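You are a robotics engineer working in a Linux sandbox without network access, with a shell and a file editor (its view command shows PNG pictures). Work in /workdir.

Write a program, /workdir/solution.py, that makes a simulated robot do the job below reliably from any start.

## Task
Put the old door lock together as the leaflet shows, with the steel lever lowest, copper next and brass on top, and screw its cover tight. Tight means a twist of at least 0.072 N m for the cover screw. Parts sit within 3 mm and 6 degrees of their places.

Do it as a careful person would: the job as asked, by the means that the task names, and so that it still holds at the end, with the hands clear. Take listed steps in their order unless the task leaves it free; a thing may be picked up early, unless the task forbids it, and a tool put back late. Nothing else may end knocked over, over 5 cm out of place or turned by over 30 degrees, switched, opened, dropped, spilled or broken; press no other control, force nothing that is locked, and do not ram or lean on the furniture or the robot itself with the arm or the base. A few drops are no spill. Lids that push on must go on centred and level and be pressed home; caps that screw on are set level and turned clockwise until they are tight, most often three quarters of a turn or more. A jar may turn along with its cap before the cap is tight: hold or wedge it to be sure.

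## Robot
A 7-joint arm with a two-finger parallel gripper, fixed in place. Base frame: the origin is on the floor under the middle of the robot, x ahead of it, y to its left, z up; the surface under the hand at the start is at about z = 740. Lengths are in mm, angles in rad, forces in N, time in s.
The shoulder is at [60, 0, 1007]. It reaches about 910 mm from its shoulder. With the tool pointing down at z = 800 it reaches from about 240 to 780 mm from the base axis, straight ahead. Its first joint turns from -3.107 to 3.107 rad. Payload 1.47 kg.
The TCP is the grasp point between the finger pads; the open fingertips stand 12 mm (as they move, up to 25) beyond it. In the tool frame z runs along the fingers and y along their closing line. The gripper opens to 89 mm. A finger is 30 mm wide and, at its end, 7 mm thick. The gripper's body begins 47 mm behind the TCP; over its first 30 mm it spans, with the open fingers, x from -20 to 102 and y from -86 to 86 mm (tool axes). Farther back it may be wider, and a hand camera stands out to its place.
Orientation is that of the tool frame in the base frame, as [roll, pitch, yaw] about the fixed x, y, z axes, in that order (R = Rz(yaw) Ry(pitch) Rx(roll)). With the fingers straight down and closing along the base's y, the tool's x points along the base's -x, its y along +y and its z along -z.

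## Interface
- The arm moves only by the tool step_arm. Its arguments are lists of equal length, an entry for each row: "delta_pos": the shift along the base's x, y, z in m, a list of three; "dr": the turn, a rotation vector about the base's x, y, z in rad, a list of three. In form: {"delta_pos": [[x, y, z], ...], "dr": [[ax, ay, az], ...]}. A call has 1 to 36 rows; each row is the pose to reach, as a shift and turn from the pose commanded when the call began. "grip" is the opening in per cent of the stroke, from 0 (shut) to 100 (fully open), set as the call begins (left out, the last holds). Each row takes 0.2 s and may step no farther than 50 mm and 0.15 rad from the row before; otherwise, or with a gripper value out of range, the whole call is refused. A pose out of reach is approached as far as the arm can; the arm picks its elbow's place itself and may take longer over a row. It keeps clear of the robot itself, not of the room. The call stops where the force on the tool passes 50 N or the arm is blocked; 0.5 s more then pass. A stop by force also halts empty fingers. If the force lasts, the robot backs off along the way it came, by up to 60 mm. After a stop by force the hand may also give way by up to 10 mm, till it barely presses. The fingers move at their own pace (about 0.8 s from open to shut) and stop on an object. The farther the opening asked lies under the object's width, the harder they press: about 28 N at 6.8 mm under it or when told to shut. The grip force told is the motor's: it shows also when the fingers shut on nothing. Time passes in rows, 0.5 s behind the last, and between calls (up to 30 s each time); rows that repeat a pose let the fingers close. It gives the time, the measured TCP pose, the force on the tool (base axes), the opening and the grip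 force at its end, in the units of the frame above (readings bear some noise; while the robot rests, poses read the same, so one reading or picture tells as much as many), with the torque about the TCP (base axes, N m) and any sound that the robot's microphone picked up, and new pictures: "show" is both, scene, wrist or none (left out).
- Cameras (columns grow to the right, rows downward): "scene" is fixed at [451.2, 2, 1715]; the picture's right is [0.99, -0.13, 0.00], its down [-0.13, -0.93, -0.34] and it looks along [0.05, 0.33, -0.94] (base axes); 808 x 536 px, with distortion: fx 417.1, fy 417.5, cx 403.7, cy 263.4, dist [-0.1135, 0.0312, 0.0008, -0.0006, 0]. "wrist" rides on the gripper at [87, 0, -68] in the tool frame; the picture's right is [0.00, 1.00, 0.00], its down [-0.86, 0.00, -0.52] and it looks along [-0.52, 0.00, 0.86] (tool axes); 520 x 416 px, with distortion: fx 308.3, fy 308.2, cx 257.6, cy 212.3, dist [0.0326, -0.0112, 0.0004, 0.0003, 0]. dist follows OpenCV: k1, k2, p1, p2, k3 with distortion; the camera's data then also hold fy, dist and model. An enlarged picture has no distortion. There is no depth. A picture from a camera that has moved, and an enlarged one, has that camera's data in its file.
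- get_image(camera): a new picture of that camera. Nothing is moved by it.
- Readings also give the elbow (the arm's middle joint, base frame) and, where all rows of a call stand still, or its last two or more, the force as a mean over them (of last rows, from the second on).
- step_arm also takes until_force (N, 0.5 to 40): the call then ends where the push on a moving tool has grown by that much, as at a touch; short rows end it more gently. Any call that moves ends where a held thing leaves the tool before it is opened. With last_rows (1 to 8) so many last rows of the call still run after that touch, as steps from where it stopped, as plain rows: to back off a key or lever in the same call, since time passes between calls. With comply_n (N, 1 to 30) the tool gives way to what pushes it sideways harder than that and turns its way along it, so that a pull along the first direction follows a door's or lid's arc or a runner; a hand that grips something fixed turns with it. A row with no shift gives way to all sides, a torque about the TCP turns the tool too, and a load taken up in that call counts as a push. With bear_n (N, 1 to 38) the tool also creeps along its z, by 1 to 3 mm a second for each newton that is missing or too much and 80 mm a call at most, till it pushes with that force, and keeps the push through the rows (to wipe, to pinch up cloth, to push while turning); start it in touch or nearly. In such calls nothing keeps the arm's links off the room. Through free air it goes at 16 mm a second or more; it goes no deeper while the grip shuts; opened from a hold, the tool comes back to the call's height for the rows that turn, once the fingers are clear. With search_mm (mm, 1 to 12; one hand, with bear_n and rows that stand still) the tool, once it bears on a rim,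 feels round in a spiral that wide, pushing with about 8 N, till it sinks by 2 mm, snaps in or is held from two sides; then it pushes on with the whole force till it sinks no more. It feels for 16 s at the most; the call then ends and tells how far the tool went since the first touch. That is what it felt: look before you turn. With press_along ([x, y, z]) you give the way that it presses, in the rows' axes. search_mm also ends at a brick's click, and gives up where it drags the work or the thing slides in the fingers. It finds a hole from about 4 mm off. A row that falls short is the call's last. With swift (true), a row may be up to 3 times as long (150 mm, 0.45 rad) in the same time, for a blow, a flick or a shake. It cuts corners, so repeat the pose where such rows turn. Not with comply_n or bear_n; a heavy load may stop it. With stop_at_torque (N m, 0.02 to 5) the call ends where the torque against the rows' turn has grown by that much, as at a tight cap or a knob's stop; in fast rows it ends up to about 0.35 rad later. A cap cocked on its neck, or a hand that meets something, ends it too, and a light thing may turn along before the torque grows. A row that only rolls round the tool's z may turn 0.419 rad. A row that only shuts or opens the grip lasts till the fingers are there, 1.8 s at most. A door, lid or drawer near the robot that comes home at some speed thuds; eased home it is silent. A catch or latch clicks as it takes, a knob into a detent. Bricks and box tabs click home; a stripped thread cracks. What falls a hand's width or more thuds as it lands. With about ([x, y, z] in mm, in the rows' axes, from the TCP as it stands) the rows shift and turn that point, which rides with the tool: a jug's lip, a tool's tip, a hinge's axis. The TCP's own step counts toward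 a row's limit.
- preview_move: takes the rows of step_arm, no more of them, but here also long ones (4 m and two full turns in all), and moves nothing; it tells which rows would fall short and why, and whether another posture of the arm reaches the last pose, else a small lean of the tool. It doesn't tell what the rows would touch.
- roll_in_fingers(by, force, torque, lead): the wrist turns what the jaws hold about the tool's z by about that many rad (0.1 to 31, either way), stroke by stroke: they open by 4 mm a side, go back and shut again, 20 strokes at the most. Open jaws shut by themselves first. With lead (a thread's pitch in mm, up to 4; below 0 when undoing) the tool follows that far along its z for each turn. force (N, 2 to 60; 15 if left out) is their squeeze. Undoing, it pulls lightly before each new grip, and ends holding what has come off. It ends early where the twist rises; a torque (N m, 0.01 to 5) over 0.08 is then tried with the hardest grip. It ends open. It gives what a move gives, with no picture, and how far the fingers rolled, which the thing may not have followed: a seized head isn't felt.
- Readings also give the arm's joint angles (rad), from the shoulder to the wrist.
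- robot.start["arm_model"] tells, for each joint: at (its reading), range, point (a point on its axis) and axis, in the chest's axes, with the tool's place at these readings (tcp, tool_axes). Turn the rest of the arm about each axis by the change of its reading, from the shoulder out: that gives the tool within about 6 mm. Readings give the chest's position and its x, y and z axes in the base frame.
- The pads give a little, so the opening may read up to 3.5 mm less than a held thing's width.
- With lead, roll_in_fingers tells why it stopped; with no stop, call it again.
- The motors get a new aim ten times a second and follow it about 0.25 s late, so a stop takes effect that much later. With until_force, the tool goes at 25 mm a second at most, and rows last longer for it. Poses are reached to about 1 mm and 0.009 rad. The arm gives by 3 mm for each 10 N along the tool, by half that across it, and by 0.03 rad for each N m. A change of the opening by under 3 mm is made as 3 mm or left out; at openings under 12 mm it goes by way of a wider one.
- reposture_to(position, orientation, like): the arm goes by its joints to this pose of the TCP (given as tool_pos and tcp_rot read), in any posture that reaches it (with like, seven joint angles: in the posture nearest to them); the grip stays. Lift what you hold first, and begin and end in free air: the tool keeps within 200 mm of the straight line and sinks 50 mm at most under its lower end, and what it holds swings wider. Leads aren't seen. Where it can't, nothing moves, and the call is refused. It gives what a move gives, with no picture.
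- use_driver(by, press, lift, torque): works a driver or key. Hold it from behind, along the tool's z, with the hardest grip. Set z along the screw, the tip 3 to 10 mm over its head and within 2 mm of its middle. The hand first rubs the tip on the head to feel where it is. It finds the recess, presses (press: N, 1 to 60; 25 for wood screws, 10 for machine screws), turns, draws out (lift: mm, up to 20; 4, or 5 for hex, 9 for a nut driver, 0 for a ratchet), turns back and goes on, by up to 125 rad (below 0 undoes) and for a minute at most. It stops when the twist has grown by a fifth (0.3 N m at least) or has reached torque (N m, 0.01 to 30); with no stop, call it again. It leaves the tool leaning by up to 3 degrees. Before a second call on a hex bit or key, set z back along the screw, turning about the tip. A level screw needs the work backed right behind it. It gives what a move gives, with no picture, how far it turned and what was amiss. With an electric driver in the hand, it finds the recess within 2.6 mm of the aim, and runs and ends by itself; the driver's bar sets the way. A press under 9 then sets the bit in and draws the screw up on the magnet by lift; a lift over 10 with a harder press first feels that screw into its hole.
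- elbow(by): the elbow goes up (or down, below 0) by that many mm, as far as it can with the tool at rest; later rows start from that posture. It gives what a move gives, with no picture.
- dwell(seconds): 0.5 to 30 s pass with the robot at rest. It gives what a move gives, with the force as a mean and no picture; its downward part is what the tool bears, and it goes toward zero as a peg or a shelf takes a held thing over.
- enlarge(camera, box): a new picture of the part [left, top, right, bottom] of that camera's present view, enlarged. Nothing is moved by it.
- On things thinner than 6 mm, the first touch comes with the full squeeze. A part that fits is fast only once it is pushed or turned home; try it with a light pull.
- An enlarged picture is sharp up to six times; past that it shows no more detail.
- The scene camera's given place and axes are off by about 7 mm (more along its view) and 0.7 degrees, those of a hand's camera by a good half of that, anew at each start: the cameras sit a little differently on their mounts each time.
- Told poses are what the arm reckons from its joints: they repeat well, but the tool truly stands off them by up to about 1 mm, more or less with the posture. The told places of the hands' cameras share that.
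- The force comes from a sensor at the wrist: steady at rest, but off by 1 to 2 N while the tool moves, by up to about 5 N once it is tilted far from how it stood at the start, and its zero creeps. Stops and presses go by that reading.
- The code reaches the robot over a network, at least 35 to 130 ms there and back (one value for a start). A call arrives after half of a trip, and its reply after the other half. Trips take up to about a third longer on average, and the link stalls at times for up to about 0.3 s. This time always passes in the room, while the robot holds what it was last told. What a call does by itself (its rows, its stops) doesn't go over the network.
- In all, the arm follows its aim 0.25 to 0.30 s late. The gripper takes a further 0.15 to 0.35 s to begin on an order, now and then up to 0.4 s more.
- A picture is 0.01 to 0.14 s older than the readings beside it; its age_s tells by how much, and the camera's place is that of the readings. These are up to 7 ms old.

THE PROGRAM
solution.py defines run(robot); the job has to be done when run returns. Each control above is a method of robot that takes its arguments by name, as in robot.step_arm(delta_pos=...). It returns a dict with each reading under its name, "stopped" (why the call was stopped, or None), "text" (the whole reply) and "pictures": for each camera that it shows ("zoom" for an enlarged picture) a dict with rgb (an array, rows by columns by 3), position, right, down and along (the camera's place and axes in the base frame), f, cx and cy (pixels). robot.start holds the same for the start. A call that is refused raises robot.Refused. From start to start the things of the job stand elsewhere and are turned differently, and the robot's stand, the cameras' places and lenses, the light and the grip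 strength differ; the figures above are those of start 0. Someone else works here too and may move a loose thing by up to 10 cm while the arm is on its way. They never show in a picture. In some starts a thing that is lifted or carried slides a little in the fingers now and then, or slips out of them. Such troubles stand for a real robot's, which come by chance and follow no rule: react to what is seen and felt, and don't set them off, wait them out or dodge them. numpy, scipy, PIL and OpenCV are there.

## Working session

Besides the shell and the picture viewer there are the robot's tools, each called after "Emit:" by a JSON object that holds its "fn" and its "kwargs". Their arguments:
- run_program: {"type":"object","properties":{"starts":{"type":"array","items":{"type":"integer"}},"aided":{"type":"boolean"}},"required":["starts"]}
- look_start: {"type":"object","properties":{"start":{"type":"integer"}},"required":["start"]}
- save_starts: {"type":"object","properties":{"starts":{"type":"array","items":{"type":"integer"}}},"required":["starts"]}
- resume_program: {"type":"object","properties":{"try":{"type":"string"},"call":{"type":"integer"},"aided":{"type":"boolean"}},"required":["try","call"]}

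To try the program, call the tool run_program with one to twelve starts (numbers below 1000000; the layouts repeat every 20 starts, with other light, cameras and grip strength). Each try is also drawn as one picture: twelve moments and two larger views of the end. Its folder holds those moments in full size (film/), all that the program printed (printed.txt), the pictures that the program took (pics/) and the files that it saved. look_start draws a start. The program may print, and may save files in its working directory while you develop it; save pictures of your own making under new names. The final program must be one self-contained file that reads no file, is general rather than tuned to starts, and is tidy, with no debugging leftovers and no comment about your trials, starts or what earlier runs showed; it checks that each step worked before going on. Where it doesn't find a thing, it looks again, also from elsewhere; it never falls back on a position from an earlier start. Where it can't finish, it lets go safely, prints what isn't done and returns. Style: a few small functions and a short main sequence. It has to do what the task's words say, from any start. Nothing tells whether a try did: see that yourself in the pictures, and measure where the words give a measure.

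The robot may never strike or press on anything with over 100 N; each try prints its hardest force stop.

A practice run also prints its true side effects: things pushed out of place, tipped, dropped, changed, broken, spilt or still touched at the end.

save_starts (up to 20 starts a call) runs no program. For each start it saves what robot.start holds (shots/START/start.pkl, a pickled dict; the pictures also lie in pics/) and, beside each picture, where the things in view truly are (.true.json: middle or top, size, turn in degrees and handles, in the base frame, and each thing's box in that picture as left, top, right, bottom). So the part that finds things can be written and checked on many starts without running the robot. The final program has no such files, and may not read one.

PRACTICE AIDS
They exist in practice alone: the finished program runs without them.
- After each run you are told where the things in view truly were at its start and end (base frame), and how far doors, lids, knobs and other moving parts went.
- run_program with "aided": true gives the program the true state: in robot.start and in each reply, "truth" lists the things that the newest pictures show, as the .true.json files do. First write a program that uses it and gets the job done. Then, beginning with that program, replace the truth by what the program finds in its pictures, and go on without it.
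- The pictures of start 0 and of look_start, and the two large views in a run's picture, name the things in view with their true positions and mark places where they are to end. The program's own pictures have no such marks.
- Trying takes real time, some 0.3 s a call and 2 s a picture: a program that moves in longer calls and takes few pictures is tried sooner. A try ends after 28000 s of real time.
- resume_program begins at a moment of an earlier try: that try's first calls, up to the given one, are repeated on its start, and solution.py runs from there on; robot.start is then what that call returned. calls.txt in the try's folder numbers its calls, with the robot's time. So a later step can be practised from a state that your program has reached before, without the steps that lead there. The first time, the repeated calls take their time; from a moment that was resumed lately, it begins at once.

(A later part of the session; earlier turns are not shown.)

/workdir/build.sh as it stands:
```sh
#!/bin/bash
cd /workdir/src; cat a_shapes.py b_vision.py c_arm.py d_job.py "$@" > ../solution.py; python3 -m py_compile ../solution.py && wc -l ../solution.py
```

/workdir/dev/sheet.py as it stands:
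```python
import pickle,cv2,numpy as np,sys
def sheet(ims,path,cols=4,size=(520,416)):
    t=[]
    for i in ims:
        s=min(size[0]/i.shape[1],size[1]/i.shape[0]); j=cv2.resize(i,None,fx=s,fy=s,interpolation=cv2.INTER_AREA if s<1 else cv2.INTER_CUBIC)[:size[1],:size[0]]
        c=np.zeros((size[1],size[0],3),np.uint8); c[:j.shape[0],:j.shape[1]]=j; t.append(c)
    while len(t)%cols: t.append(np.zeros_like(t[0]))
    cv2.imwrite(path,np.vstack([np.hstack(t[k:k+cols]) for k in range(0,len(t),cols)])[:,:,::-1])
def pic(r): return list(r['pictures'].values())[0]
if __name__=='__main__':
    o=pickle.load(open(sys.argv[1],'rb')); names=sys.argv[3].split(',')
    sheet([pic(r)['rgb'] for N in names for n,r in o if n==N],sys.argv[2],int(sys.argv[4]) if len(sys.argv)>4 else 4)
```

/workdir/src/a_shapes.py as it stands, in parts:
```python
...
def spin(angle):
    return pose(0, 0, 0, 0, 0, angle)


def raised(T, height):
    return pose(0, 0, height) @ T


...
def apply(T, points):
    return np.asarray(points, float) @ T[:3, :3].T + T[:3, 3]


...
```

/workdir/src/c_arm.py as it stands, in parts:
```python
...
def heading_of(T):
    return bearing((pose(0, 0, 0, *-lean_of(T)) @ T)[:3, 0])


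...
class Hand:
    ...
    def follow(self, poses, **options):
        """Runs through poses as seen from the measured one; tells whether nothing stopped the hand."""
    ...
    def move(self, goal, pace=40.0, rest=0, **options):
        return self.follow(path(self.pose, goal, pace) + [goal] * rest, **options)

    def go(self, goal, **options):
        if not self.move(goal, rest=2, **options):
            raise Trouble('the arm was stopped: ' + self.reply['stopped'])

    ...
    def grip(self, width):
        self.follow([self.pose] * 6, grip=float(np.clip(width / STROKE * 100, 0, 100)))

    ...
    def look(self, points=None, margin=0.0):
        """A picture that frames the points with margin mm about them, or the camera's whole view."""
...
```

```bash
cd /workdir; cat src/d_job.py
```

```text
# ---------------------------------------------------------------- the parts

@dataclass
class Grip:
    tips: tuple           # where on the part the fingertips go
    heading: float        # the camera's side, in the part's frame
    width: float          # between the pads
    pitches: tuple = (0,)
    rolls: tuple = (0,)


@dataclass(eq=False)
class Part:
    name: str
    shape: Shape
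    seat: tuple           # its place in the frame of the case, or of the cover for what goes on that
    hover: float          # height over its seat from which it is let down
    grips: list           # the first fits it; a second only serves to fetch it nearer
    symmetry: int = 1
    on_cover: bool = False
    in_rack: tuple = None
    pose: np.ndarray = None
    placed: bool = False


def kit():
    lean, tilt = (0, 5, 10, 15, 20), (-18, -12, -6, 0, 6, 12, 18)
    return [
        Part('hub', HUB, (*HUB_AT, 0), 22, [Grip((0, 2, 5), 90, 22, lean)], symmetry=2),
        Part('dead bolt', DEAD_BOLT, (-20.5, -16, 0), 24,
             [Grip((3, 0, -1), 180, 20), Grip((-45, 0, 1), 180, 25.6, tilt, tilt)]),
        Part('latch bolt', LATCH, (-46.5, 30, 0), 24,
             [Grip((11, 0, 2), 180, 6), Grip((-20, 0, 1), 180, 18, tilt, tilt)]),
        Part('steel lever', lever_shape(13.6, 6.9), (*PIVOT_AT, 3), 20, [Grip((-25, -0.8, -1.5), 180, 25.6)]),
        Part('copper lever', lever_shape(14.7, 7.7), (*PIVOT_AT, 6), 17, [Grip((-25, -1.3, -1.5), 180, 26.7)]),
        Part('brass lever', lever_shape(16, 8.4), (*PIVOT_AT, 9), 14, [Grip((-25, -2, -1.5), 180, 28)]),
        Part('cover', COVER, (0, 0, 16), 13, [Grip((0, -4.5, 5), 180, 7)]),
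        Part('screw', SCREW, (*SCREW_AT, -12.3), 22, [Grip((0, 0, 15), 150, 8.6)], on_cover=True, in_rack=(-77.5, 0, 16)),
        Part('rose', ROSE, (*HUB_AT, 3.2), 20, [Grip((0, 6, -1), 90, 46, lean)], symmetry=12, on_cover=True),
        Part('knob', KNOB, (*HUB_AT, -14), 36, [Grip((0, 0, 50), 90, 50.4)], symmetry=4, on_cover=True, in_rack=(67.5, 0, 4)),
        Part('key', KEY, (*KEY_AT, -16), 26, [Grip((0, 0, 48), 180, 4)], on_cover=True, in_rack=(-12.5, 0, 4)),
    ]


def metal(picture, T):
    """What a lever at T is made of, by its colour."""
    face = np.mgrid[-36:-8:2, -8:9:2, 3:4].reshape(3, -1).T
    pixels = np.float32(picture.project(apply(inv(picture.camera) @ T, face)))
    red, green, blue = np.median(cv2.remap(picture.rgb, pixels[None], None, cv2.INTER_LINEAR)[0], axis=0) + 1
    print('      colour', red, green, blue)
    return 'steel' if blue > 0.6 * red else 'brass' if green > 0.6 * red else 'copper'


# ---------------------------------------------------------------- the job

PLAY = 4.5
SPOTS = (-220, 120), (-220, -70), (230, 130), (230, -70), (20, 150), (0, -130)


class Bench:
    def __init__(self, robot):
        self.hand, self.parts = Hand(robot), kit()
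        self.case = self.rack = self.table = self.held = None

    def things(self, but=None):
        """The (shape, pose) pairs of all that has been seen."""
        known = [(CASE, self.case), (RACK, self.rack)] + [(part.shape, part.pose) for part in self.parts]
        return [(shape, T) for shape, T in known if T is not None and shape is not but]

    def obstacles(self, but=None):
        return np.concatenate([shape.at(T) for shape, T in self.things(but)])

    def sight(self, shape, T, sigma, pictures=None, frame=None):
        pictures = pictures or [self.hand.look(shape.at(T), 3 + 2 * max(sigma[:3]))]
        return locate(pictures, shape, T, sigma, self.things(shape) + self.hand.fingers(), frame)

    def travel(self, goal, part=None):
        """Up, across and down, no higher than the hand and the part in it need to clear all that is known."""
        hand, points = self.hand, self.obstacles(part and part.shape)
        boxes = hand_boxes(hand.width)
        if part:
            load = part.shape.at(self.held)
            boxes = np.r_[boxes, [(load.min(0), load.max(0))]]
        for height in self.table + 45 + boxes[..., 2].max() + np.arange(0, 150, 8):
            ends = [raised(T, max(0, height - T[2, 3])) for T in (hand.pose, goal)]
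            if not any(clash(T, boxes, points, 5) for T in path(*ends, 15)):
                break
        poses = path(hand.pose, ends[0], 15) + path(*ends, 35) + path(ends[1], goal, 15)
        if not hand.follow(poses + [goal] * 2):
            raise Trouble('the arm was stopped: ' + hand.reply['stopped'])

    def find_case(self):
        hand = self.hand
        side, table = bearing(hand.pose[:3, 3]), 740 + FLOOR
        for k, swing in enumerate((0, 35, -35, 70, -70, 15, -15, 105, -105)):
            spot = spin(side + swing) @ pose(560, 0, table)
            T = hand.viewpoint(spot[:3, 3], 420)
            if k == 0:
                orientation = Rotation.from_matrix(T[:3, :3]).as_euler('xyz').tolist()
                hand.read(hand.robot.reposture_to(position=T[:3, 3].tolist(), orientation=orientation,
                                                  like=[np.radians(side), -0.3, 0, 2, 0, 1, 0]))
            hand.go(T)
            score, x = guesses(hand.look(), CASE, spot, spot, np.array([80, 100, 0.1, 0.1, 0.1, 1e3]), (), 1)[0][0]
            print('case score', score, x)
            if score > 0.27:
                T = spot @ pose(*x)
                picture = [hand.look(CASE.at(T), 25)]
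                self.case, fit = max((self.sight(CASE, raised(T, z) @ spin(turn), [4, 4, 3, 0.3, 0.3, 1.5], picture)
                                      for z in (-8, 0, 8) for turn in (0, 180)), key=lambda found: found[1])
                if fit > 0.45:
                    return
        raise Trouble('the case was not found')

    def calibrate(self):
        """Finds how the camera sits on the hand, from turns of the wrist over the case and a touch of its floor."""
        hand, views, rough = self.hand, [], self.case
        side, over = bearing(rough[:3, 0]), apply(rough, (-10, -10, 80))
        for heading, height in (90, 70), (90, 0), (-10, 0), (190, 0):
            hand.go(hand_pose(over + height * UP, side + heading))
            picture = [hand.look(CASE.at(rough), 15)]
            T, fit = max((self.sight(CASE, raised(rough, z), [6, 6, 3, 0.5, 0.5, 1], picture) for z in (-8, -4, 0, 4, 8)),
                         key=lambda found: found[1])
            T, fit = self.sight(CASE, T, [1, 1, 1, 0.5, 0.5, 0.5], picture)
            if fit > 0.4:
                views.append((picture[0].camera, T))
                rough = pose(0, 0, T[2, 3] - rough[2, 3]) @ rough
        if len(views) < 3:
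            raise Trouble('the case could not be measured')
        marks, sigma = CASE.points[::200], np.r_[5, 5, 5, 0.5, 0.5, 0.5, 10, 10, 10, 0.5, 0.5, 2]

        def misses(x):
            seen = [apply(camera @ pose(*x[:6]) @ inv(camera) @ T, marks) for camera, T in views]
            return np.r_[x / sigma, np.ravel(seen - apply(rough @ pose(*x[6:]), marks))]
        x = least_squares(misses, np.zeros(12)).x
        print('calibration', x, np.abs(misses(x)[12:]).max(), misses(x)[12:].std())
        case = rough @ pose(*x[6:])
        hand.grip(14)
        floor = hand_pose(apply(case, (-12, -14, 0)) + fingertips(14) * UP, side + 180)
        hand.go(raised(floor, 30))
        error = hand.lower(raised(floor, -15), UP) - 15
        if abs(error) > 12:
            raise Trouble('the floor of the case was not felt where it was seen')
        hand.go(raised(floor, 40))
        hand.mount = inv(hand.told_camera) @ pose(0, 0, -error) @ hand.told_camera @ pose(*x[:6])
        self.table = case[2, 3] + error - FLOOR
        self.case = pose(*case[:2, 3], self.table + FLOOR) @ spin(bearing(case[:3, 0]))
        print('touch', error, self.case[:3, 3], hand.mount[:3, 3])

    def spot(self, shape, picture, spot, count):
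        """The poses near a spot, lying flat, that a closer look bears out for the shape."""
        for score, x in guesses(picture, shape, spot, spot @ pose(*-shape.middle[:2]), np.array([75, 55, 0.1, 0.1, 0.1, 1e3]), (), count)[0]:
            T = spot @ pose(*x) @ pose(*-shape.middle[:2])
            print('   guess', _name(shape), round(float(score), 2), apply(inv(self.case) @ T, shape.middle), x[5].round())
            if score > 0.3:
                close = [self.hand.look(shape.at(T), 15)]
                flips = [T @ pose(*shape.middle) @ spin(turn) @ pose(*-shape.middle) for turn in (0, 180)]
                T, fit = max((self.sight(shape, T, [2.5, 2.5, 1, 0.5, 0.5, 3], close) for T in flips), key=lambda found: found[1])
                if fit > 0.5:
                    yield T, close[0]

    def survey(self, wanted, first=()):
        """Looks over the bench around the case until the wanted parts are found."""
        for part in wanted:
            part.pose = None
        for place in [*first, *SPOTS]:
            missing = [part for part in wanted if part.pose is None]
            if not missing:
                break
            spot = self.case @ pose(*place, -FLOOR)
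            self.travel(self.hand.viewpoint(spot[:3, 3], 300))
            picture = self.hand.look()
            levers = {part.name: part for part in missing if 'lever' in part.name}
            if levers:
                for T, close in self.spot(self.parts[4].shape, picture, raised(spot, 14), 4):
                    name = metal(close, T) + ' lever'
                    if name in levers:
                        levers.pop(name).pose = T
            if self.rack is None:
                for T, _ in self.spot(RACK, picture, spot, 1):
                    self.rack = T if T[:3, 0] @ self.case[:3, 0] > 0 else T @ spin(180)
            for part in missing:
                if part.in_rack and self.rack is not None:
                    part.pose = self.rack @ pose(*part.in_rack)
                elif not part.in_rack and 'lever' not in part.name:
                    part.pose = next(self.spot(part.shape, picture, spot, 1), [None])[0]

    def plan(self, part):
        """The best grip that the arm reaches, clear of other things and of a leaflet that may lean behind the part."""
        foot = max(160, part.shape.at(inv(self.case) @ part.pose)[:, 1].max() + 20)
        x, z = np.mgrid[-400:400:10, 0:200:10].reshape(2, -1)
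        points = np.r_[self.obstacles(part.shape), apply(self.case, np.c_[x, foot + z / 2, z - FLOOR])]
        points = points[norm(points - part.pose[:3, 3], axis=1) < 250]
        options = []
        for rank, grip in enumerate(part.grips):
            opening = grip.width + 2 * PLAY
            for turn in np.arange(part.symmetry) * 360 / part.symmetry:
                for pitch, roll in [(p, r) for p in grip.pitches for r in grip.rolls]:
                    lift = 15 * np.sin(np.radians(abs(pitch))) + (opening / 2 + 7) * np.sin(np.radians(abs(roll)))
                    G = hand_pose(grip.tips + lift * UP, grip.heading) @ pose(0, 0, 0, roll, pitch, 0) @ pose(0, 0, -fingertips(grip.width))
                    T = part.pose @ spin(turn) @ G
                    if self.hand.reaches(T):
                        cost = 100 * rank + abs(pitch) + abs(roll) + abs(wrist_roll(T)) / 30
                        options.append((cost + 200 * bool(clash(T, hand_boxes(opening), points, 1.5)), turn, grip, G))
        if not options:
            raise Trouble(f'the {part.name} is out of reach')
        cost, turn, grip, G = min(options, key=lambda option: option[0])
        part.pose = part.pose @ spin(turn)
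        print('plan', round(cost), turn, grip.tips, lean_of(G), wrist_roll(part.pose @ G).round())
        return grip, G

    def pick(self, part):
        """Takes the part up; returns the grip, or None if it has to be looked for or tried again."""
        hand = self.hand
        grip, G = self.plan(part)
        hand.grip(grip.width + 2 * PLAY)
        self.travel(part.pose @ G @ pose(0, 0, -30 - part.shape.high[2] + grip.tips[2]))
        tip = 3 * ('lever' in part.name)
        for sigma in [3, 3, 0.5 + tip / 3, tip, tip, 3], [1, 1, 0.5 + tip / 6, tip / 3, tip / 3, 1]:
            T, fit = self.sight(part.shape, part.pose, sigma)
            if fit < 0.4:
                return self.survey([part], [apply(inv(self.case) @ part.pose, part.shape.middle)[:2]])
            part.pose = T
            goal = part.pose @ G
            hand.go(goal @ pose(0, 0, -6 - part.shape.high[2] + grip.tips[2]), pace=10)
        left = hand.lower(goal, -goal[:3, 2])
        print('lowered', left, apply(inv(goal), hand.pose[:3, 3]))
        if left < 3.5:
            self.held = inv(hand.pose) @ part.pose
            hand.grip(0)
            print('gripped', hand.width, hand.reply['grasp_force'], hand.reply['force'], hand.reply['moment'])
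            if abs(hand.width - grip.width) < 3:
                hand.move(raised(hand.pose, 40), pace=8, rest=2)
                if self.measure(part, 2):
                    return grip
        hand.grip(grip.width + 2 * PLAY)
        hand.go(raised(hand.pose, 30))

    def measure(self, part, doubt=1):
        """Measures how the part sits in the fingers; returns the picture, or None if it is not there."""
        hand = self.hand
        frame = hand.pose @ pose(0, 0, fingertips(hand.width) - 3)
        picture = hand.look(part.shape.at(hand.pose @ self.held), 8)
        T, fit = self.sight(part.shape, hand.pose @ self.held, np.array([1, 0.8, 0.5, 0.7, 1.2, 1.2]) * doubt, [picture], frame)
        print('held', round(fit, 2), apply(inv(frame) @ T, part.shape.middle) - apply(inv(frame) @ hand.pose @ self.held, part.shape.middle), turn_of(inv(hand.pose) @ T @ inv(self.held)), hand.width)
        if fit > 0.35 and hand.width > 1.5:
            self.held, part.pose = inv(hand.pose) @ T, T
            return picture

    def set_aside(self, part):
        """Lays the held part on the free strip behind the case, where it can be gripped from straight above."""
        points = self.obstacles(part.shape)
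        spots = [self.case @ pose(x, 110, -FLOOR) for x in range(-60, 140, 20)]
        T = min(spots, key=lambda T: clash(T, [(part.shape.low, part.shape.high + 50 * UP)], points, 16) + abs(T[0, 3] - spots[3][0, 3]) / 1e3)
        goal = T @ inv(self.held)
        self.travel(raised(goal, 15), part)
        self.hand.lower(raised(goal, -5), UP)
        part.pose = T
        self.hand.grip(self.hand.width + 8)
        self.hand.go(raised(self.hand.pose, 35), pace=10)

    def place(self, part):
        hand, cover = self.hand, self.parts[6]
        shape, base = (COVER, cover.pose) if part.on_cover else (CASE, self.case)
        self.travel(raised(base @ pose(*part.seat), part.hover) @ inv(self.held), part)
        for attempt in range(3):
            close = self.measure(part)
            if close is None:
                raise Trouble('lost')
            seen, fit = self.sight(shape, base, [0.7, 0.7, 0.4, 0.1, 0.1, 0.3], [hand.look(shape.at(base)), close])
            seat = seen @ pose(*part.seat)
            goal = seat @ inv(self.held)
            print('clash', clash(goal, hand_boxes(hand.width), self.obstacles(part.shape), 0))
            hand.settle(raised(goal, part.hover - 3))
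            left = hand.lower(raised(goal, -3), UP) - 3
            print('lowered', round(left, 2), apply(inv(goal), hand.pose[:3, 3]), hand.reply['force'], hand.reply['moment'], hand.reply['stopped'])
            if left < 2.5 + 6 * (part.shape is LATCH) or part.name == 'screw':
                break
            hand.look(part.shape.at(hand.pose @ self.held), 8)
            hand.go(raised(goal, part.hover), pace=8)
        if part.name == 'screw':
            return self.tighten(part)
        hand.grip(hand.width + 5)
        hand.go(raised(hand.pose, 35), pace=10)
        part.pose, fit = self.sight(part.shape, seat, [1, 1, 1, 1, 1, 2])
        print('placed', round(fit, 2), apply(inv(seat), part.pose[:3, 3]), turn_of(inv(seat) @ part.pose))

    def tighten(self, part):
        hand = self.hand
        for k in range(4):
            hand.read(hand.robot.roll_in_fingers(by=6.3, force=25, torque=0.11, lead=0.8))
            print(hand.reply['text'])
            part.pose, fit = self.sight(part.shape, hand.pose @ self.held, [1, 1, 1, 1, 1, 0])
            print('screw at', apply(inv(self.parts[6].pose), part.pose[:3, 3]))
        hand.go(raised(hand.pose, 35), pace=10)


def run(robot):
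    bench = Bench(robot)
    bench.find_case()
    bench.calibrate()
    bench.survey(bench.parts)
    for part in bench.parts:
        for attempt in range(4):
            print('==', part.name, bench.hand.reply['time'])
            grip = bench.pick(part)
            if grip is part.grips[0]:
                bench.place(part)
                break
            if grip:
                bench.set_aside(part)
```

View /workdir/runs/008_start0/film.png

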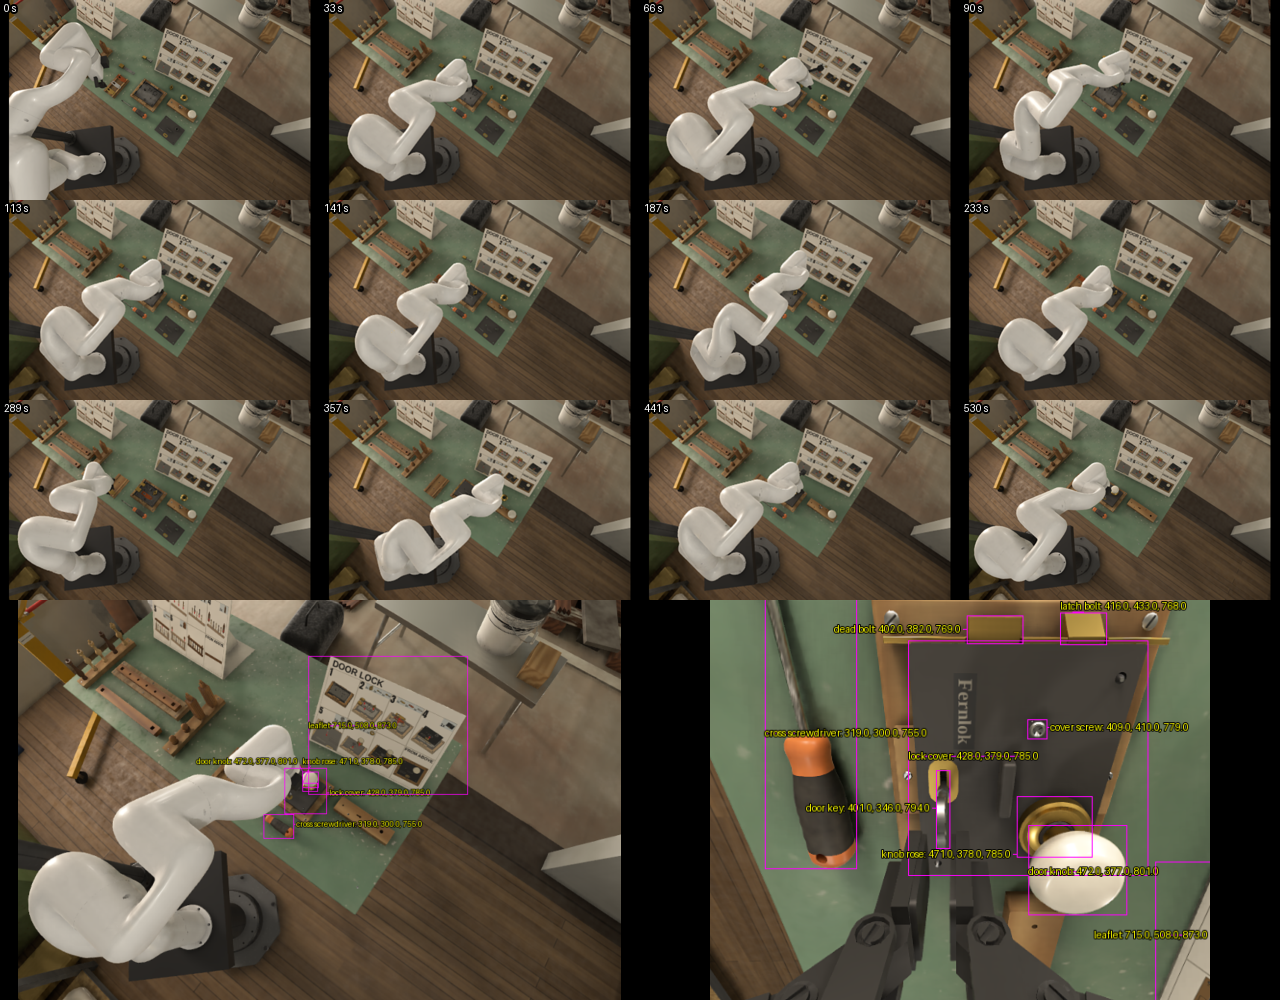

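```bash
cd /workdir; ls runs/008_start0 runs/008_start0/film; ls runs/008_start0/pics | wc -l; grep -n -i "roll_in" runs/008_start0/calls.txt | cut -c1-300; sed -n 240,275p runs/008_start0/calls.txt | cut -c1-220; cat dev/show.py; cat dev/raw.py; head -40 truths.txt
```

```text
runs/008_start0:
calls.txt
film
film.png
log.pkl
pics
printed.txt
solution.py

runs/008_start0/film:
00_0s.png
01_33s.png
02_66s.png
03_90s.png
04_113s.png
05_141s.png
06_187s.png
07_233s.png
08_289s.png
09_357s.png
10_441s.png
11_530s.png
166
244:244 397.7 s roll_in_fingers
246:246 400.0 s roll_in_fingers
248:248 402.3 s roll_in_fingers
250:250 404.7 s roll_in_fingers
240 372.9 s step_arm
241 374.1 s step_arm
242 375.3 s step_arm
243 376.7 s step_arm
244 397.7 s roll_in_fingers
245 397.8 s enlarge
246 400.0 s roll_in_fingers
247 400.1 s enlarge
248 402.3 s roll_in_fingers
249 402.5 s enlarge
250 404.7 s roll_in_fingers
251 404.8 s enlarge
252 406.7 s step_arm
253 409.5 s step_arm
254 414.1 s step_arm
255 415.4 s step_arm
256 415.4 s enlarge
257 417.3 s step_arm
258 417.4 s enlarge
259 418.9 s step_arm
260 420.3 s step_arm
261 421.5 s step_arm
262 422.8 s step_arm
263 425.1 s step_arm
264 427.3 s step_arm
265 427.4 s enlarge
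266 432.6 s step_arm
267 434.4 s step_arm
268 434.4 s enlarge
269 434.7 s enlarge
270 436.2 s step_arm
271 437.4 s step_arm
272 438.6 s step_arm
273 439.8 s step_arm
274 441.0 s step_arm
275 442.4 s step_arm
"""show.py RUN n,n,n [cols] : overlays of logged fits"""
import sys,pickle,glob
sys.path.insert(0,'/workdir/dev')
exec(''.join(open(f'/workdir/src/{f}.py').read() for f in ('a_shapes','b_vision')))
from sheet import sheet
np.set_printoptions(precision=2,suppress=True,linewidth=200)
LEVER14,LEVER15,LEVER16=lever_shape(13.6,6.9),lever_shape(14.7,7.7),lever_shape(16,8.4)
def log(run): return pickle.load(open(glob.glob(f'/workdir/runs/{run}*/log.pkl')[0],'rb'))
def pics(e): return [Picture(dict(d,rgb=cv2.imdecode(d['rgb'],1)),m) for d,m in e['pictures']]
def others(e): return [(globals()[n],P) for n,P in e['others'] if n in globals()]
def draw(pic,shape,T,oth=(),label=''):
    gain=min(3,230/np.percentile(pic.rgb,99))
    im=cv2.resize(np.clip(pic.rgb*gain,0,255).astype(np.uint8),None,fx=2,fy=2,interpolation=cv2.INTER_CUBIC)
    i=pic.outline(shape,T,oth); C=inv(pic.camera)@T
    if len(i):
        w=nearest_edges(pic,shape,i,C,.25)[2]
        for u,k in zip(pic.project(apply(C,shape.points[i])),w): cv2.circle(im,(int(round((u[0]*2+.5)*4)),int(round((u[1]*2+.5)*4))),7,(0,255,0) if k>.3 else (255,0,255),-1,cv2.LINE_AA,2)
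    cv2.putText(im,label,(8,34),0,1.1,(255,255,0),2)
    return im
if __name__=='__main__':
    L=log(sys.argv[1]); ims=[]
    for n in eval('['+sys.argv[2]+']'):
        e=L[n]
        for p in pics(e): ims.append(draw(p,globals()[e['shape']],e['R'],others(e),f"{n} {e['shape']} {e['fit']:.2f}"))
    cols=int(sys.argv[3]) if len(sys.argv)>3 else 3; w=min(1040,2000//cols)
    sheet(ims,'/workdir/pics/a.png',cols,(w,w*4//5))
"""raw.py RUN k,k,k cols : the k-th pictures that the program took"""
import sys,glob,cv2,numpy as np
sys.path.insert(0,'/workdir/dev')
from sheet import sheet
F=sorted(glob.glob(glob.glob(f'/workdir/runs/{sys.argv[1]}*')[0]+'/pics/*.png'),key=lambda f:int(f.split('/')[-1].split('_')[0]))
ims=[]
for k in eval('['+sys.argv[2]+']'):
    im=cv2.imread(F[k])[:,:,::-1]; im=np.ascontiguousarray(np.clip(im*min(3,240/np.percentile(im,99)),0,255).astype(np.uint8)); cv2.putText(im,str(k),(5,20),0,.6,(255,255,0),1); ims.append(im)
cols=int(sys.argv[3]); w=min(1040,2000//cols)
sheet(ims,'/workdir/pics/a.png',cols,(w,w*4//5))
print(len(F))
== 0 [244.9, 362.7, 1100.1] [-3.142, 0.0, 3.142] [1.1, -0.236, 0.0, 1.906, 0.0, 1.471, -2.042] [-0.1, 0.0, 1006.8] [ 451.2    2.  1715. ] [ 0.0451  0.3322 -0.9421]
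    latch bolt [450.0, 659.0, 747.0] [84.0, 22.0, 14.0] -43.0 [740.0, 755.0] 
    dead bolt [300.0, 596.0, 748.0] [131.0, 26.0, 15.0] -42.0 [740.0, 755.0] 
    spindle hub [585.0, 406.0, 750.0] [22.0, 39.0, 19.0] -23.0 [740.0, 759.0] 
    steel lever [219.0, 481.0, 755.0] [79.0, 26.0, 3.0] -45.0 [754.0, 757.0] 
    copper lever [258.0, 520.0, 755.0] [79.0, 27.0, 3.0] -45.0 [754.0, 757.0] 
    brass lever [179.0, 441.0, 755.0] [79.0, 28.0, 3.0] -45.0 [754.0, 757.0] 
    lock cover [526.0, 131.0, 748.0] [150.0, 116.0, 16.0] -48.0 [740.0, 756.0] 
    knob rose [656.0, 323.0, 744.0] [46.0, 46.0, 9.0] -17.0 [740.0, 749.0] 
    door knob [668.0, 194.0, 781.0] [50.0, 50.0, 74.0] -45.0 [744.0, 818.0] 
    door key [612.0, 251.0, 777.0] [28.0, 6.0, 67.0] -45.0 [744.0, 811.0] 
    cover screw [566.0, 297.0, 766.0] [9.0, 9.0, 20.0] -45.0 [756.0, 776.0] 
    cross screwdriver [319.0, 300.0, 755.0] [204.0, 34.0, 31.0] 136.0 [740.0, 771.0] [[360.0, 261.0, 755.0]]
== 1 [297.4, 424.6, 1035.8] [-3.141, -0.001, 3.141] [0.998, 0.024, 0.063, 1.815, -0.002, 1.302, -2.079] [0.1, 0.0, 1007.1] [ 320.7 -249.5 1567.9] [ 0.1196  0.6077 -0.7851]
    latch bolt [347.0, 672.0, 747.0] [84.0, 22.0, 14.0] -23.0 [740.0, 755.0] 
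    dead bolt [318.0, 572.0, 748.0] [131.0, 26.0, 15.0] -33.0 [740.0, 755.0] 
    spindle hub [612.0, 363.0, 750.0] [22.0, 39.0, 19.0] -59.0 [740.0, 759.0] 
    steel lever [219.0, 481.0, 755.0] [79.0, 26.0, 3.0] -45.0 [754.0, 757.0] 
    copper lever [258.0, 520.0, 755.0] [79.0, 27.0, 3.0] -45.0 [754.0, 757.0] 
    brass lever [179.0, 441.0, 755.0] [79.0, 28.0, 3.0] -45.0 [754.0, 757.0] 
    lock cover [541.0, 119.0, 748.0] [150.0, 116.0, 16.0] -25.0 [740.0, 756.0] 
    knob rose [732.0, 298.0, 744.0] [46.0, 46.0, 9.0] -35.0 [740.0, 749.0] 
    door knob [668.0, 194.0, 781.0] [50.0, 50.0, 74.0] -45.0 [744.0, 818.0] 
    door key [612.0, 251.0, 777.0] [28.0, 6.0, 67.0] -45.0 [744.0, 811.0] 
    cover screw [566.0, 297.0, 766.0] [9.0, 9.0, 20.0] -45.0 [756.0, 776.0] 
    cross screwdriver [310.0, 267.0, 755.0] [204.0, 34.0, 31.0] 134.0 [740.0, 771.0] [[350.0, 227.0, 755.0]]
    end post [159.0, 760.0, 820.0] [28.0, 28.0, 147.0] -45.0 [747.0, 894.0] 
    acorn finial [21.0, 622.0, 778.0] [26.0, 26.0, 36.0] -45.0 [760.0, 796.0] 
== 2 [186.2, 372.7, 1003.2] [-3.14, 0.0, 3.14] [1.26, -0.276, -0.012, 2.22, -0.005, 1.199, -1.892] [-0.2, -0.0, 1007.1] [ 362.2   31.4 1717.1] [ 0.1097  0.2967 -0.9487]
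    latch bolt [368.0, 650.0, 747.0] [84.0, 22.0, 14.0] -42.0 [740.0, 755.0] 
    dead bolt [325.0, 557.0, 748.0] [131.0, 26.0, 15.0] -34.0 [740.0, 755.0] 
    spindle hub [560.0, 454.0, 750.0] [22.0, 39.0, 19.0] -69.0 [740.0, 759.0] 
    steel lever [219.0, 481.0, 755.0] [79.0, 26.0, 3.0] -45.0 [754.0, 757.0] 
    copper lever [258.0, 520.0, 755.0] [79.0, 27.0, 3.0] -45.0 [754.0, 757.0] 
    brass lever [179.0, 441.0, 755.0] [79.0, 28.0, 3.0] -45.0 [754.0, 757.0] 
    lock cover [520.0, 124.0, 748.0] [150.0, 116.0, 16.0] -62.0 [740.0, 756.0] 
    knob rose [742.0, 280.0, 744.0] [46.0, 46.0, 9.0] -59.0 [740.0, 749.0] 
    door knob [668.0, 194.0, 781.0] [50.0, 50.0, 74.0] -45.0 [744.0, 818.0] 
    door key [612.0, 251.0, 777.0] [28.0, 6.0, 67.0] -45.0 [744.0, 811.0] 
    cover screw [566.0, 297.0, 766.0] [9.0, 9.0, 20.0] -45.0 [756.0, 776.0] 
```

```bash
cd /workdir; python3 dev/show.py 008 "77,78,80,81,82,83,86,91,92" 3
```

```text
(no output)
```

View /workdir/pics/a.png

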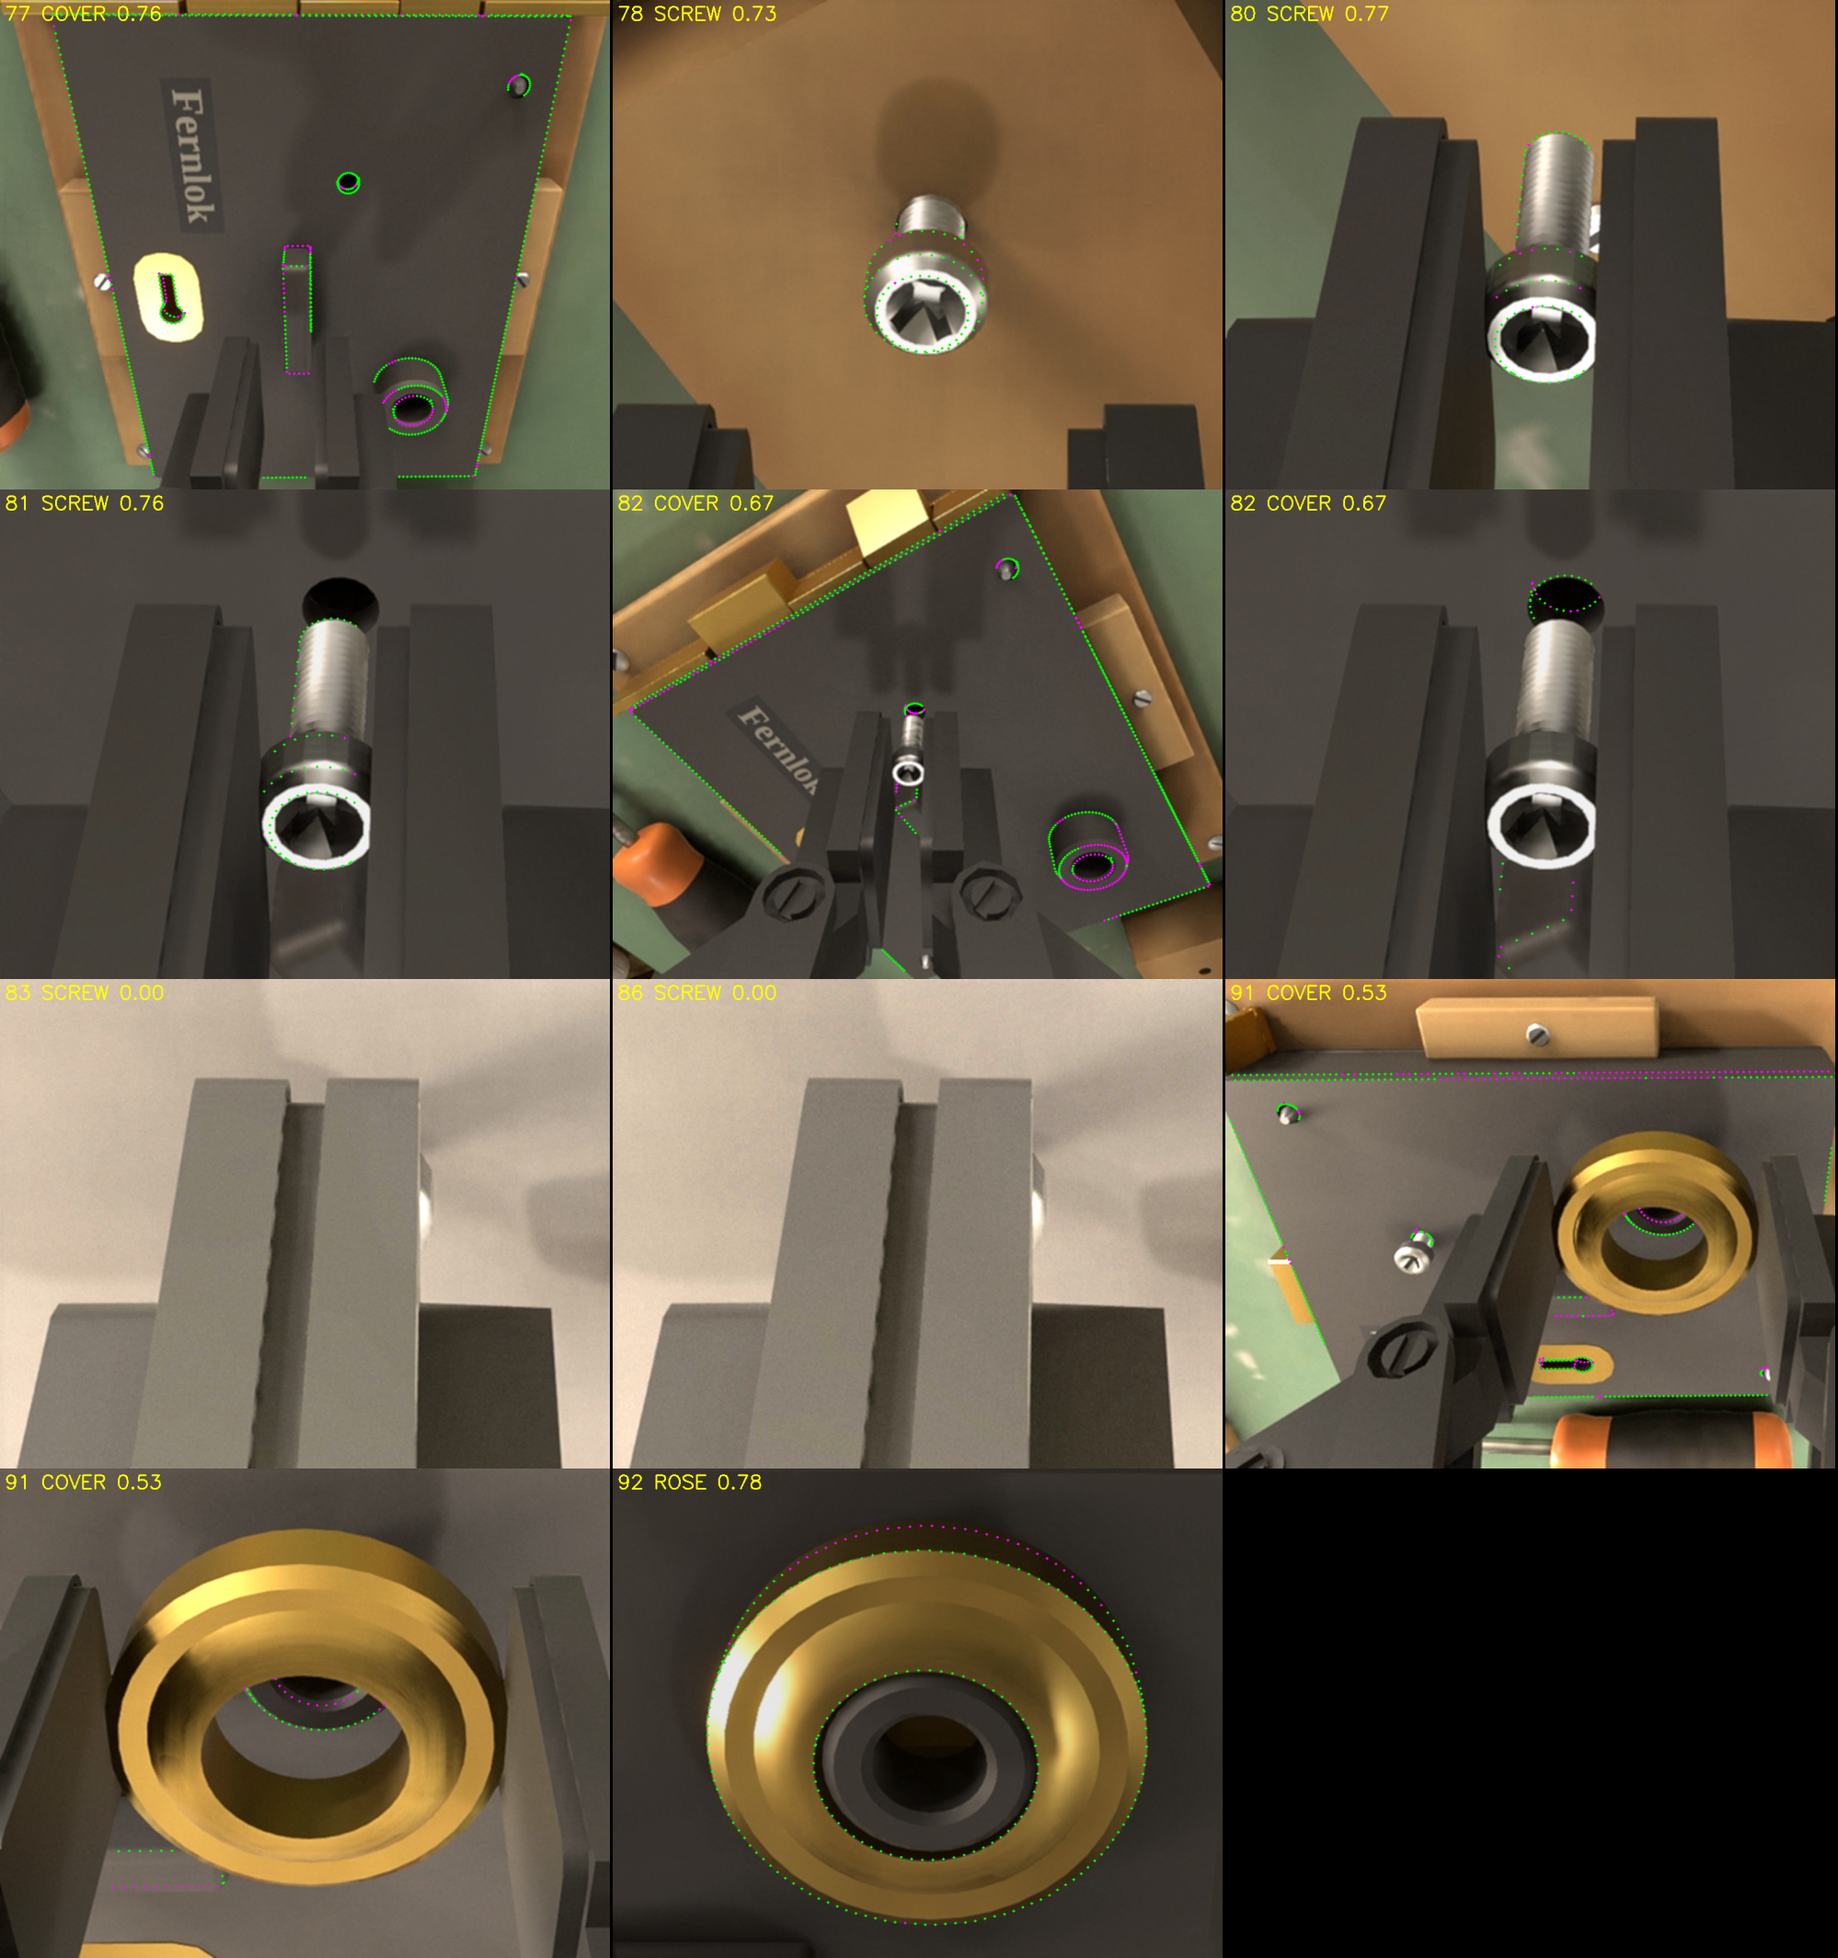

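```bash
cd /workdir; cat > src/exp1.py <<'EOF'

np.set_printoptions(precision=2, suppress=True, linewidth=200)
def show(hand, tag):
    r = hand.reply
    print(tag, r['time'], r['tool_pos'], round(heading_of(hand.pose),1), 'F', r['force'], 'M', r['moment'], 'w', r['width'], r['grasp_force'], r['stopped'], r.get('sound'))
def run(robot):
    robot.start = dict(robot.get_image(camera='wrist'), **{k: v for k, v in robot.start.items() if k != 'pictures'})
    robot.start['arm_model'] = {'point': [[0,0,0],[60,0,0]]}
    hand = Hand(robot)
    show(hand, 'start')
    hand.follow([hand.pose] * 10, bear_n=5, search_mm=2)
    print(hand.reply['text'])
    hand.look(apply(hand.pose, [[0,0,25]]), 25)
    hand.follow([hand.pose] * 3)
    show(hand, 'rest')
    base = hand.pose
    hand.grip(13)
    show(hand, 'open')
    hand.look(apply(hand.pose, [[0,0,25]]), 25)
    base = raised(base, 0.8)
    for k in range(40):
        hand.go(base @ spin(-32))
        zero = hand.reply['moment'][2]
        hand.grip(0)
        show(hand, f'{k} shut')
        base = raised(base, -0.8 * 64 / 360)
        ok = hand.move(base @ spin(32), stop_at_torque=0.1, rest=1)
        show(hand, f'{k} turned')
        if not ok:
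            print(hand.reply['text'])
        if k % 5 == 0 or not ok:
            r = robot.enlarge(camera='wrist', box=[180, 150, 340, 278])
            print([(t['name'], t['centre'], t['yaw']) for t in r.get('truth', []) if 'cover' in t['name']])
        if not ok: break
        hand.grip(13)
    hand.follow([hand.pose] * 3); show(hand, 'rest')
    hand.grip(13); show(hand, 'open')
    hand.go(raised(hand.pose, 30))
    r = robot.enlarge(camera='wrist', box=[180, 100, 340, 228])
EOF
./build.sh exp1.py
```

```text
831 ../solution.py
```

Emit:
{"fn": "resume_program", "kwargs": {"try": "008_start0", "call": 243, "aided": true}}

```text
start 0: the program ran to its end; ended at 736 s after 157 calls; force stops 0; side effects: none; picture: runs/009_start0/film.png
truly, at the start (base frame, mm): latch bolt middle [450.0, 659.0, 747.0], turned -43.0 degrees; dead bolt middle [300.0, 596.0, 748.0], turned -42.0 degrees; spindle hub middle [585.0, 406.0, 750.0], turned -23.0 degrees; steel lever middle [219.0, 481.0, 755.0], turned -45.0 degrees; copper lever middle [258.0, 520.0, 755.0], turned -45.0 degrees; brass lever middle [179.0, 441.0, 755.0], turned -45.0 degrees; lock cover middle [526.0, 131.0, 748.0], turned -48.0 degrees; knob rose middle [656.0, 323.0, 744.0], turned -17.0 degrees; door knob middle [668.0, 194.0, 781.0], turned -45.0 degrees; door key middle [612.0, 251.0, 777.0], turned -45.0 degrees; cover screw middle [566.0, 297.0, 766.0], turned -45.0 degrees; cross screwdriver middle [319.0, 300.0, 755.0], turned 136.0 degrees
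truly, at the end (base frame, mm): latch bolt middle [416.0, 433.0, 768.0], turned -44.0 degrees; dead bolt middle [402.0, 382.0, 769.0], turned -45.0 degrees; lock cover middle [428.0, 379.0, 785.0], turned -45.0 degrees; knob rose middle [656.0, 323.0, 744.0], turned -17.0 degrees; door knob middle [668.0, 194.0, 781.0], turned -45.0 degrees; door key middle [612.0, 251.0, 777.0], turned -45.0 degrees; cover screw middle [409.0, 410.0, 774.0], turned -60.0 degrees; cross screwdriver middle [319.0, 300.0, 755.0], turned 136.0 degrees; leaflet middle [715.0, 508.0, 873.0], turned -38.0 degrees; end post middle [113.0, 714.0, 820.0], turned -45.0 degrees; end post middle [159.0, 760.0, 820.0], turned -45.0 degrees; acorn finial middle [64.0, 665.0, 778.0], turned -45.0 degrees; acorn finial middle [21.0, 622.0, 778.0], turned -45.0 degrees
] M [-0.06, 0.18, 0.03] w 8.9 28.4 None None
28 shut 669.1 [408.9, 409.5, 806.9] 136.6 F [-1.0, -1.9, 0.1] M [-0.04, 0.15, 0.02] w 8.9 27.3 None None
28 turned 671.7 [408.5, 409.6, 806.7] 72.8 F [-1.0, -3.6, 0.2] M [0.04, 0.18, 0.02] w 8.9 28.1 None None
29 shut 678.7 [408.7, 410.1, 806.0] 136.6 F [-0.2, -1.1, 0.1] M [-0.04, 0.11, 0.01] w 8.9 27.7 None None
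29 turned 681.3 [408.7, 410.0, 805.9] 72.8 F [0.3, 0.2, 0.1] M [-0.08, 0.07, 0.01] w 8.9 27.5 None None
30 shut 688.7 [408.9, 409.3, 806.6] 136.7 F [-0.3, -0.3, 0.1] M [-0.03, 0.04, 0.02] w 8.9 28.4 None None
30 turned 691.3 [408.8, 409.3, 806.4] 72.4 F [-0.9, -2.9, 0.8] M [-0.04, 0.04, 0.02] w 8.9 27.8 None None
[('lock cover', [428.0, 379.0, 785.0], -45.0), ('cover screw', [409.0, 410.0, 775.0], 153.0)]
31 shut 698.5 [408.4, 410.1, 805.2] 136.4 F [-1.2, -1.8, 0.0] M [-0.05, 0.14, 0.01] w 8.9 28.1 None None
31 turned 701.1 [408.9, 410.1, 805.1] 72.6 F [-2.5, -0.1, 0.0] M [0.06, 0.14, 0.02] w 8.9 27.8 None None
32 shut 708.3 [408.6, 410.0, 805.9] 137.0 F [1.9, 1.4, -0.4] M [-0.02, 0.14, 0.02] w 8.9 27.9 None None
32 turned 710.9 [408.9, 409.9, 805.8] 72.5 F [0.2, -0.2, 0.0] M [0.06, 0.05, 0.0] w 8.9 27.4 None None
33 shut 718.3 [408.5, 410.0, 806.0] 136.4 F [0.7, -0.2, 0.1] M [0.02, 0.12, 0.03] w 8.9 27.7 None None
33 turned 720.8 [408.5, 409.9, 806.0] 72.8 F [0.6, -0.3, -0.1] M [0.02, 0.06, 0.02] w 8.9 28.2 None None
34 shut 728.2 [408.7, 409.6, 805.3] 136.9 F [-0.4, -3.1, 0.3] M [-0.01, 0.2, 0.03] w 8.9 28.7 None None
34 turned 731.0 [408.9, 410.6, 805.5] 84.2 F [0.8, -0.2, -0.1] M [0.01, 0.14, -0.01] w 8.9 27.7 stopped in row 8: the torque grew by the amount asked; the commanded pose is now the measured one None
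time: 731.0
tool_pos: [408.9, 410.6, 805.5]
tcp_rot: [-3.137, -0.005, 1.47]
force: [0.8, -0.2, -0.1]
moment: [0.01, 0.14, -0.01]
width: 8.9
grasp_force: 27.7
joint angles: [0.538, 0.466, 0.351, 1.948, -0.215, 0.763, -0.459]
elbow: [202.0, 106.0, 1247.2]
joints allow a turn about the tool's z of: [4.363, -3.142]
chest position: [-0.1, 0.0, 1006.8]
chest axes: [[1.0, 0.0, 0.0], [0.0, 1.0, 0.0], [0.0, 0.0, 1.0]]
stopped in row 8: the torque grew by the amount asked; the commanded pose is now the measured one
[('lock cover', [428.0, 379.0, 785.0], -45.0), ('cover screw', [409.0, 410.0, 774.0], -60.0)]
rest 732.3 [408.9, 410.6, 805.5] 84.4 F [1.0, 0.1, 0.1] M [-0.02, 0.15, 0.04] w 8.9 28.3 None None
open 734.7 [408.9, 410.6, 805.5] 84.4 F [1.0, -0.3, 0.1] M [0.04, 0.13, 0.02] w 13.7 0.0 None None
```

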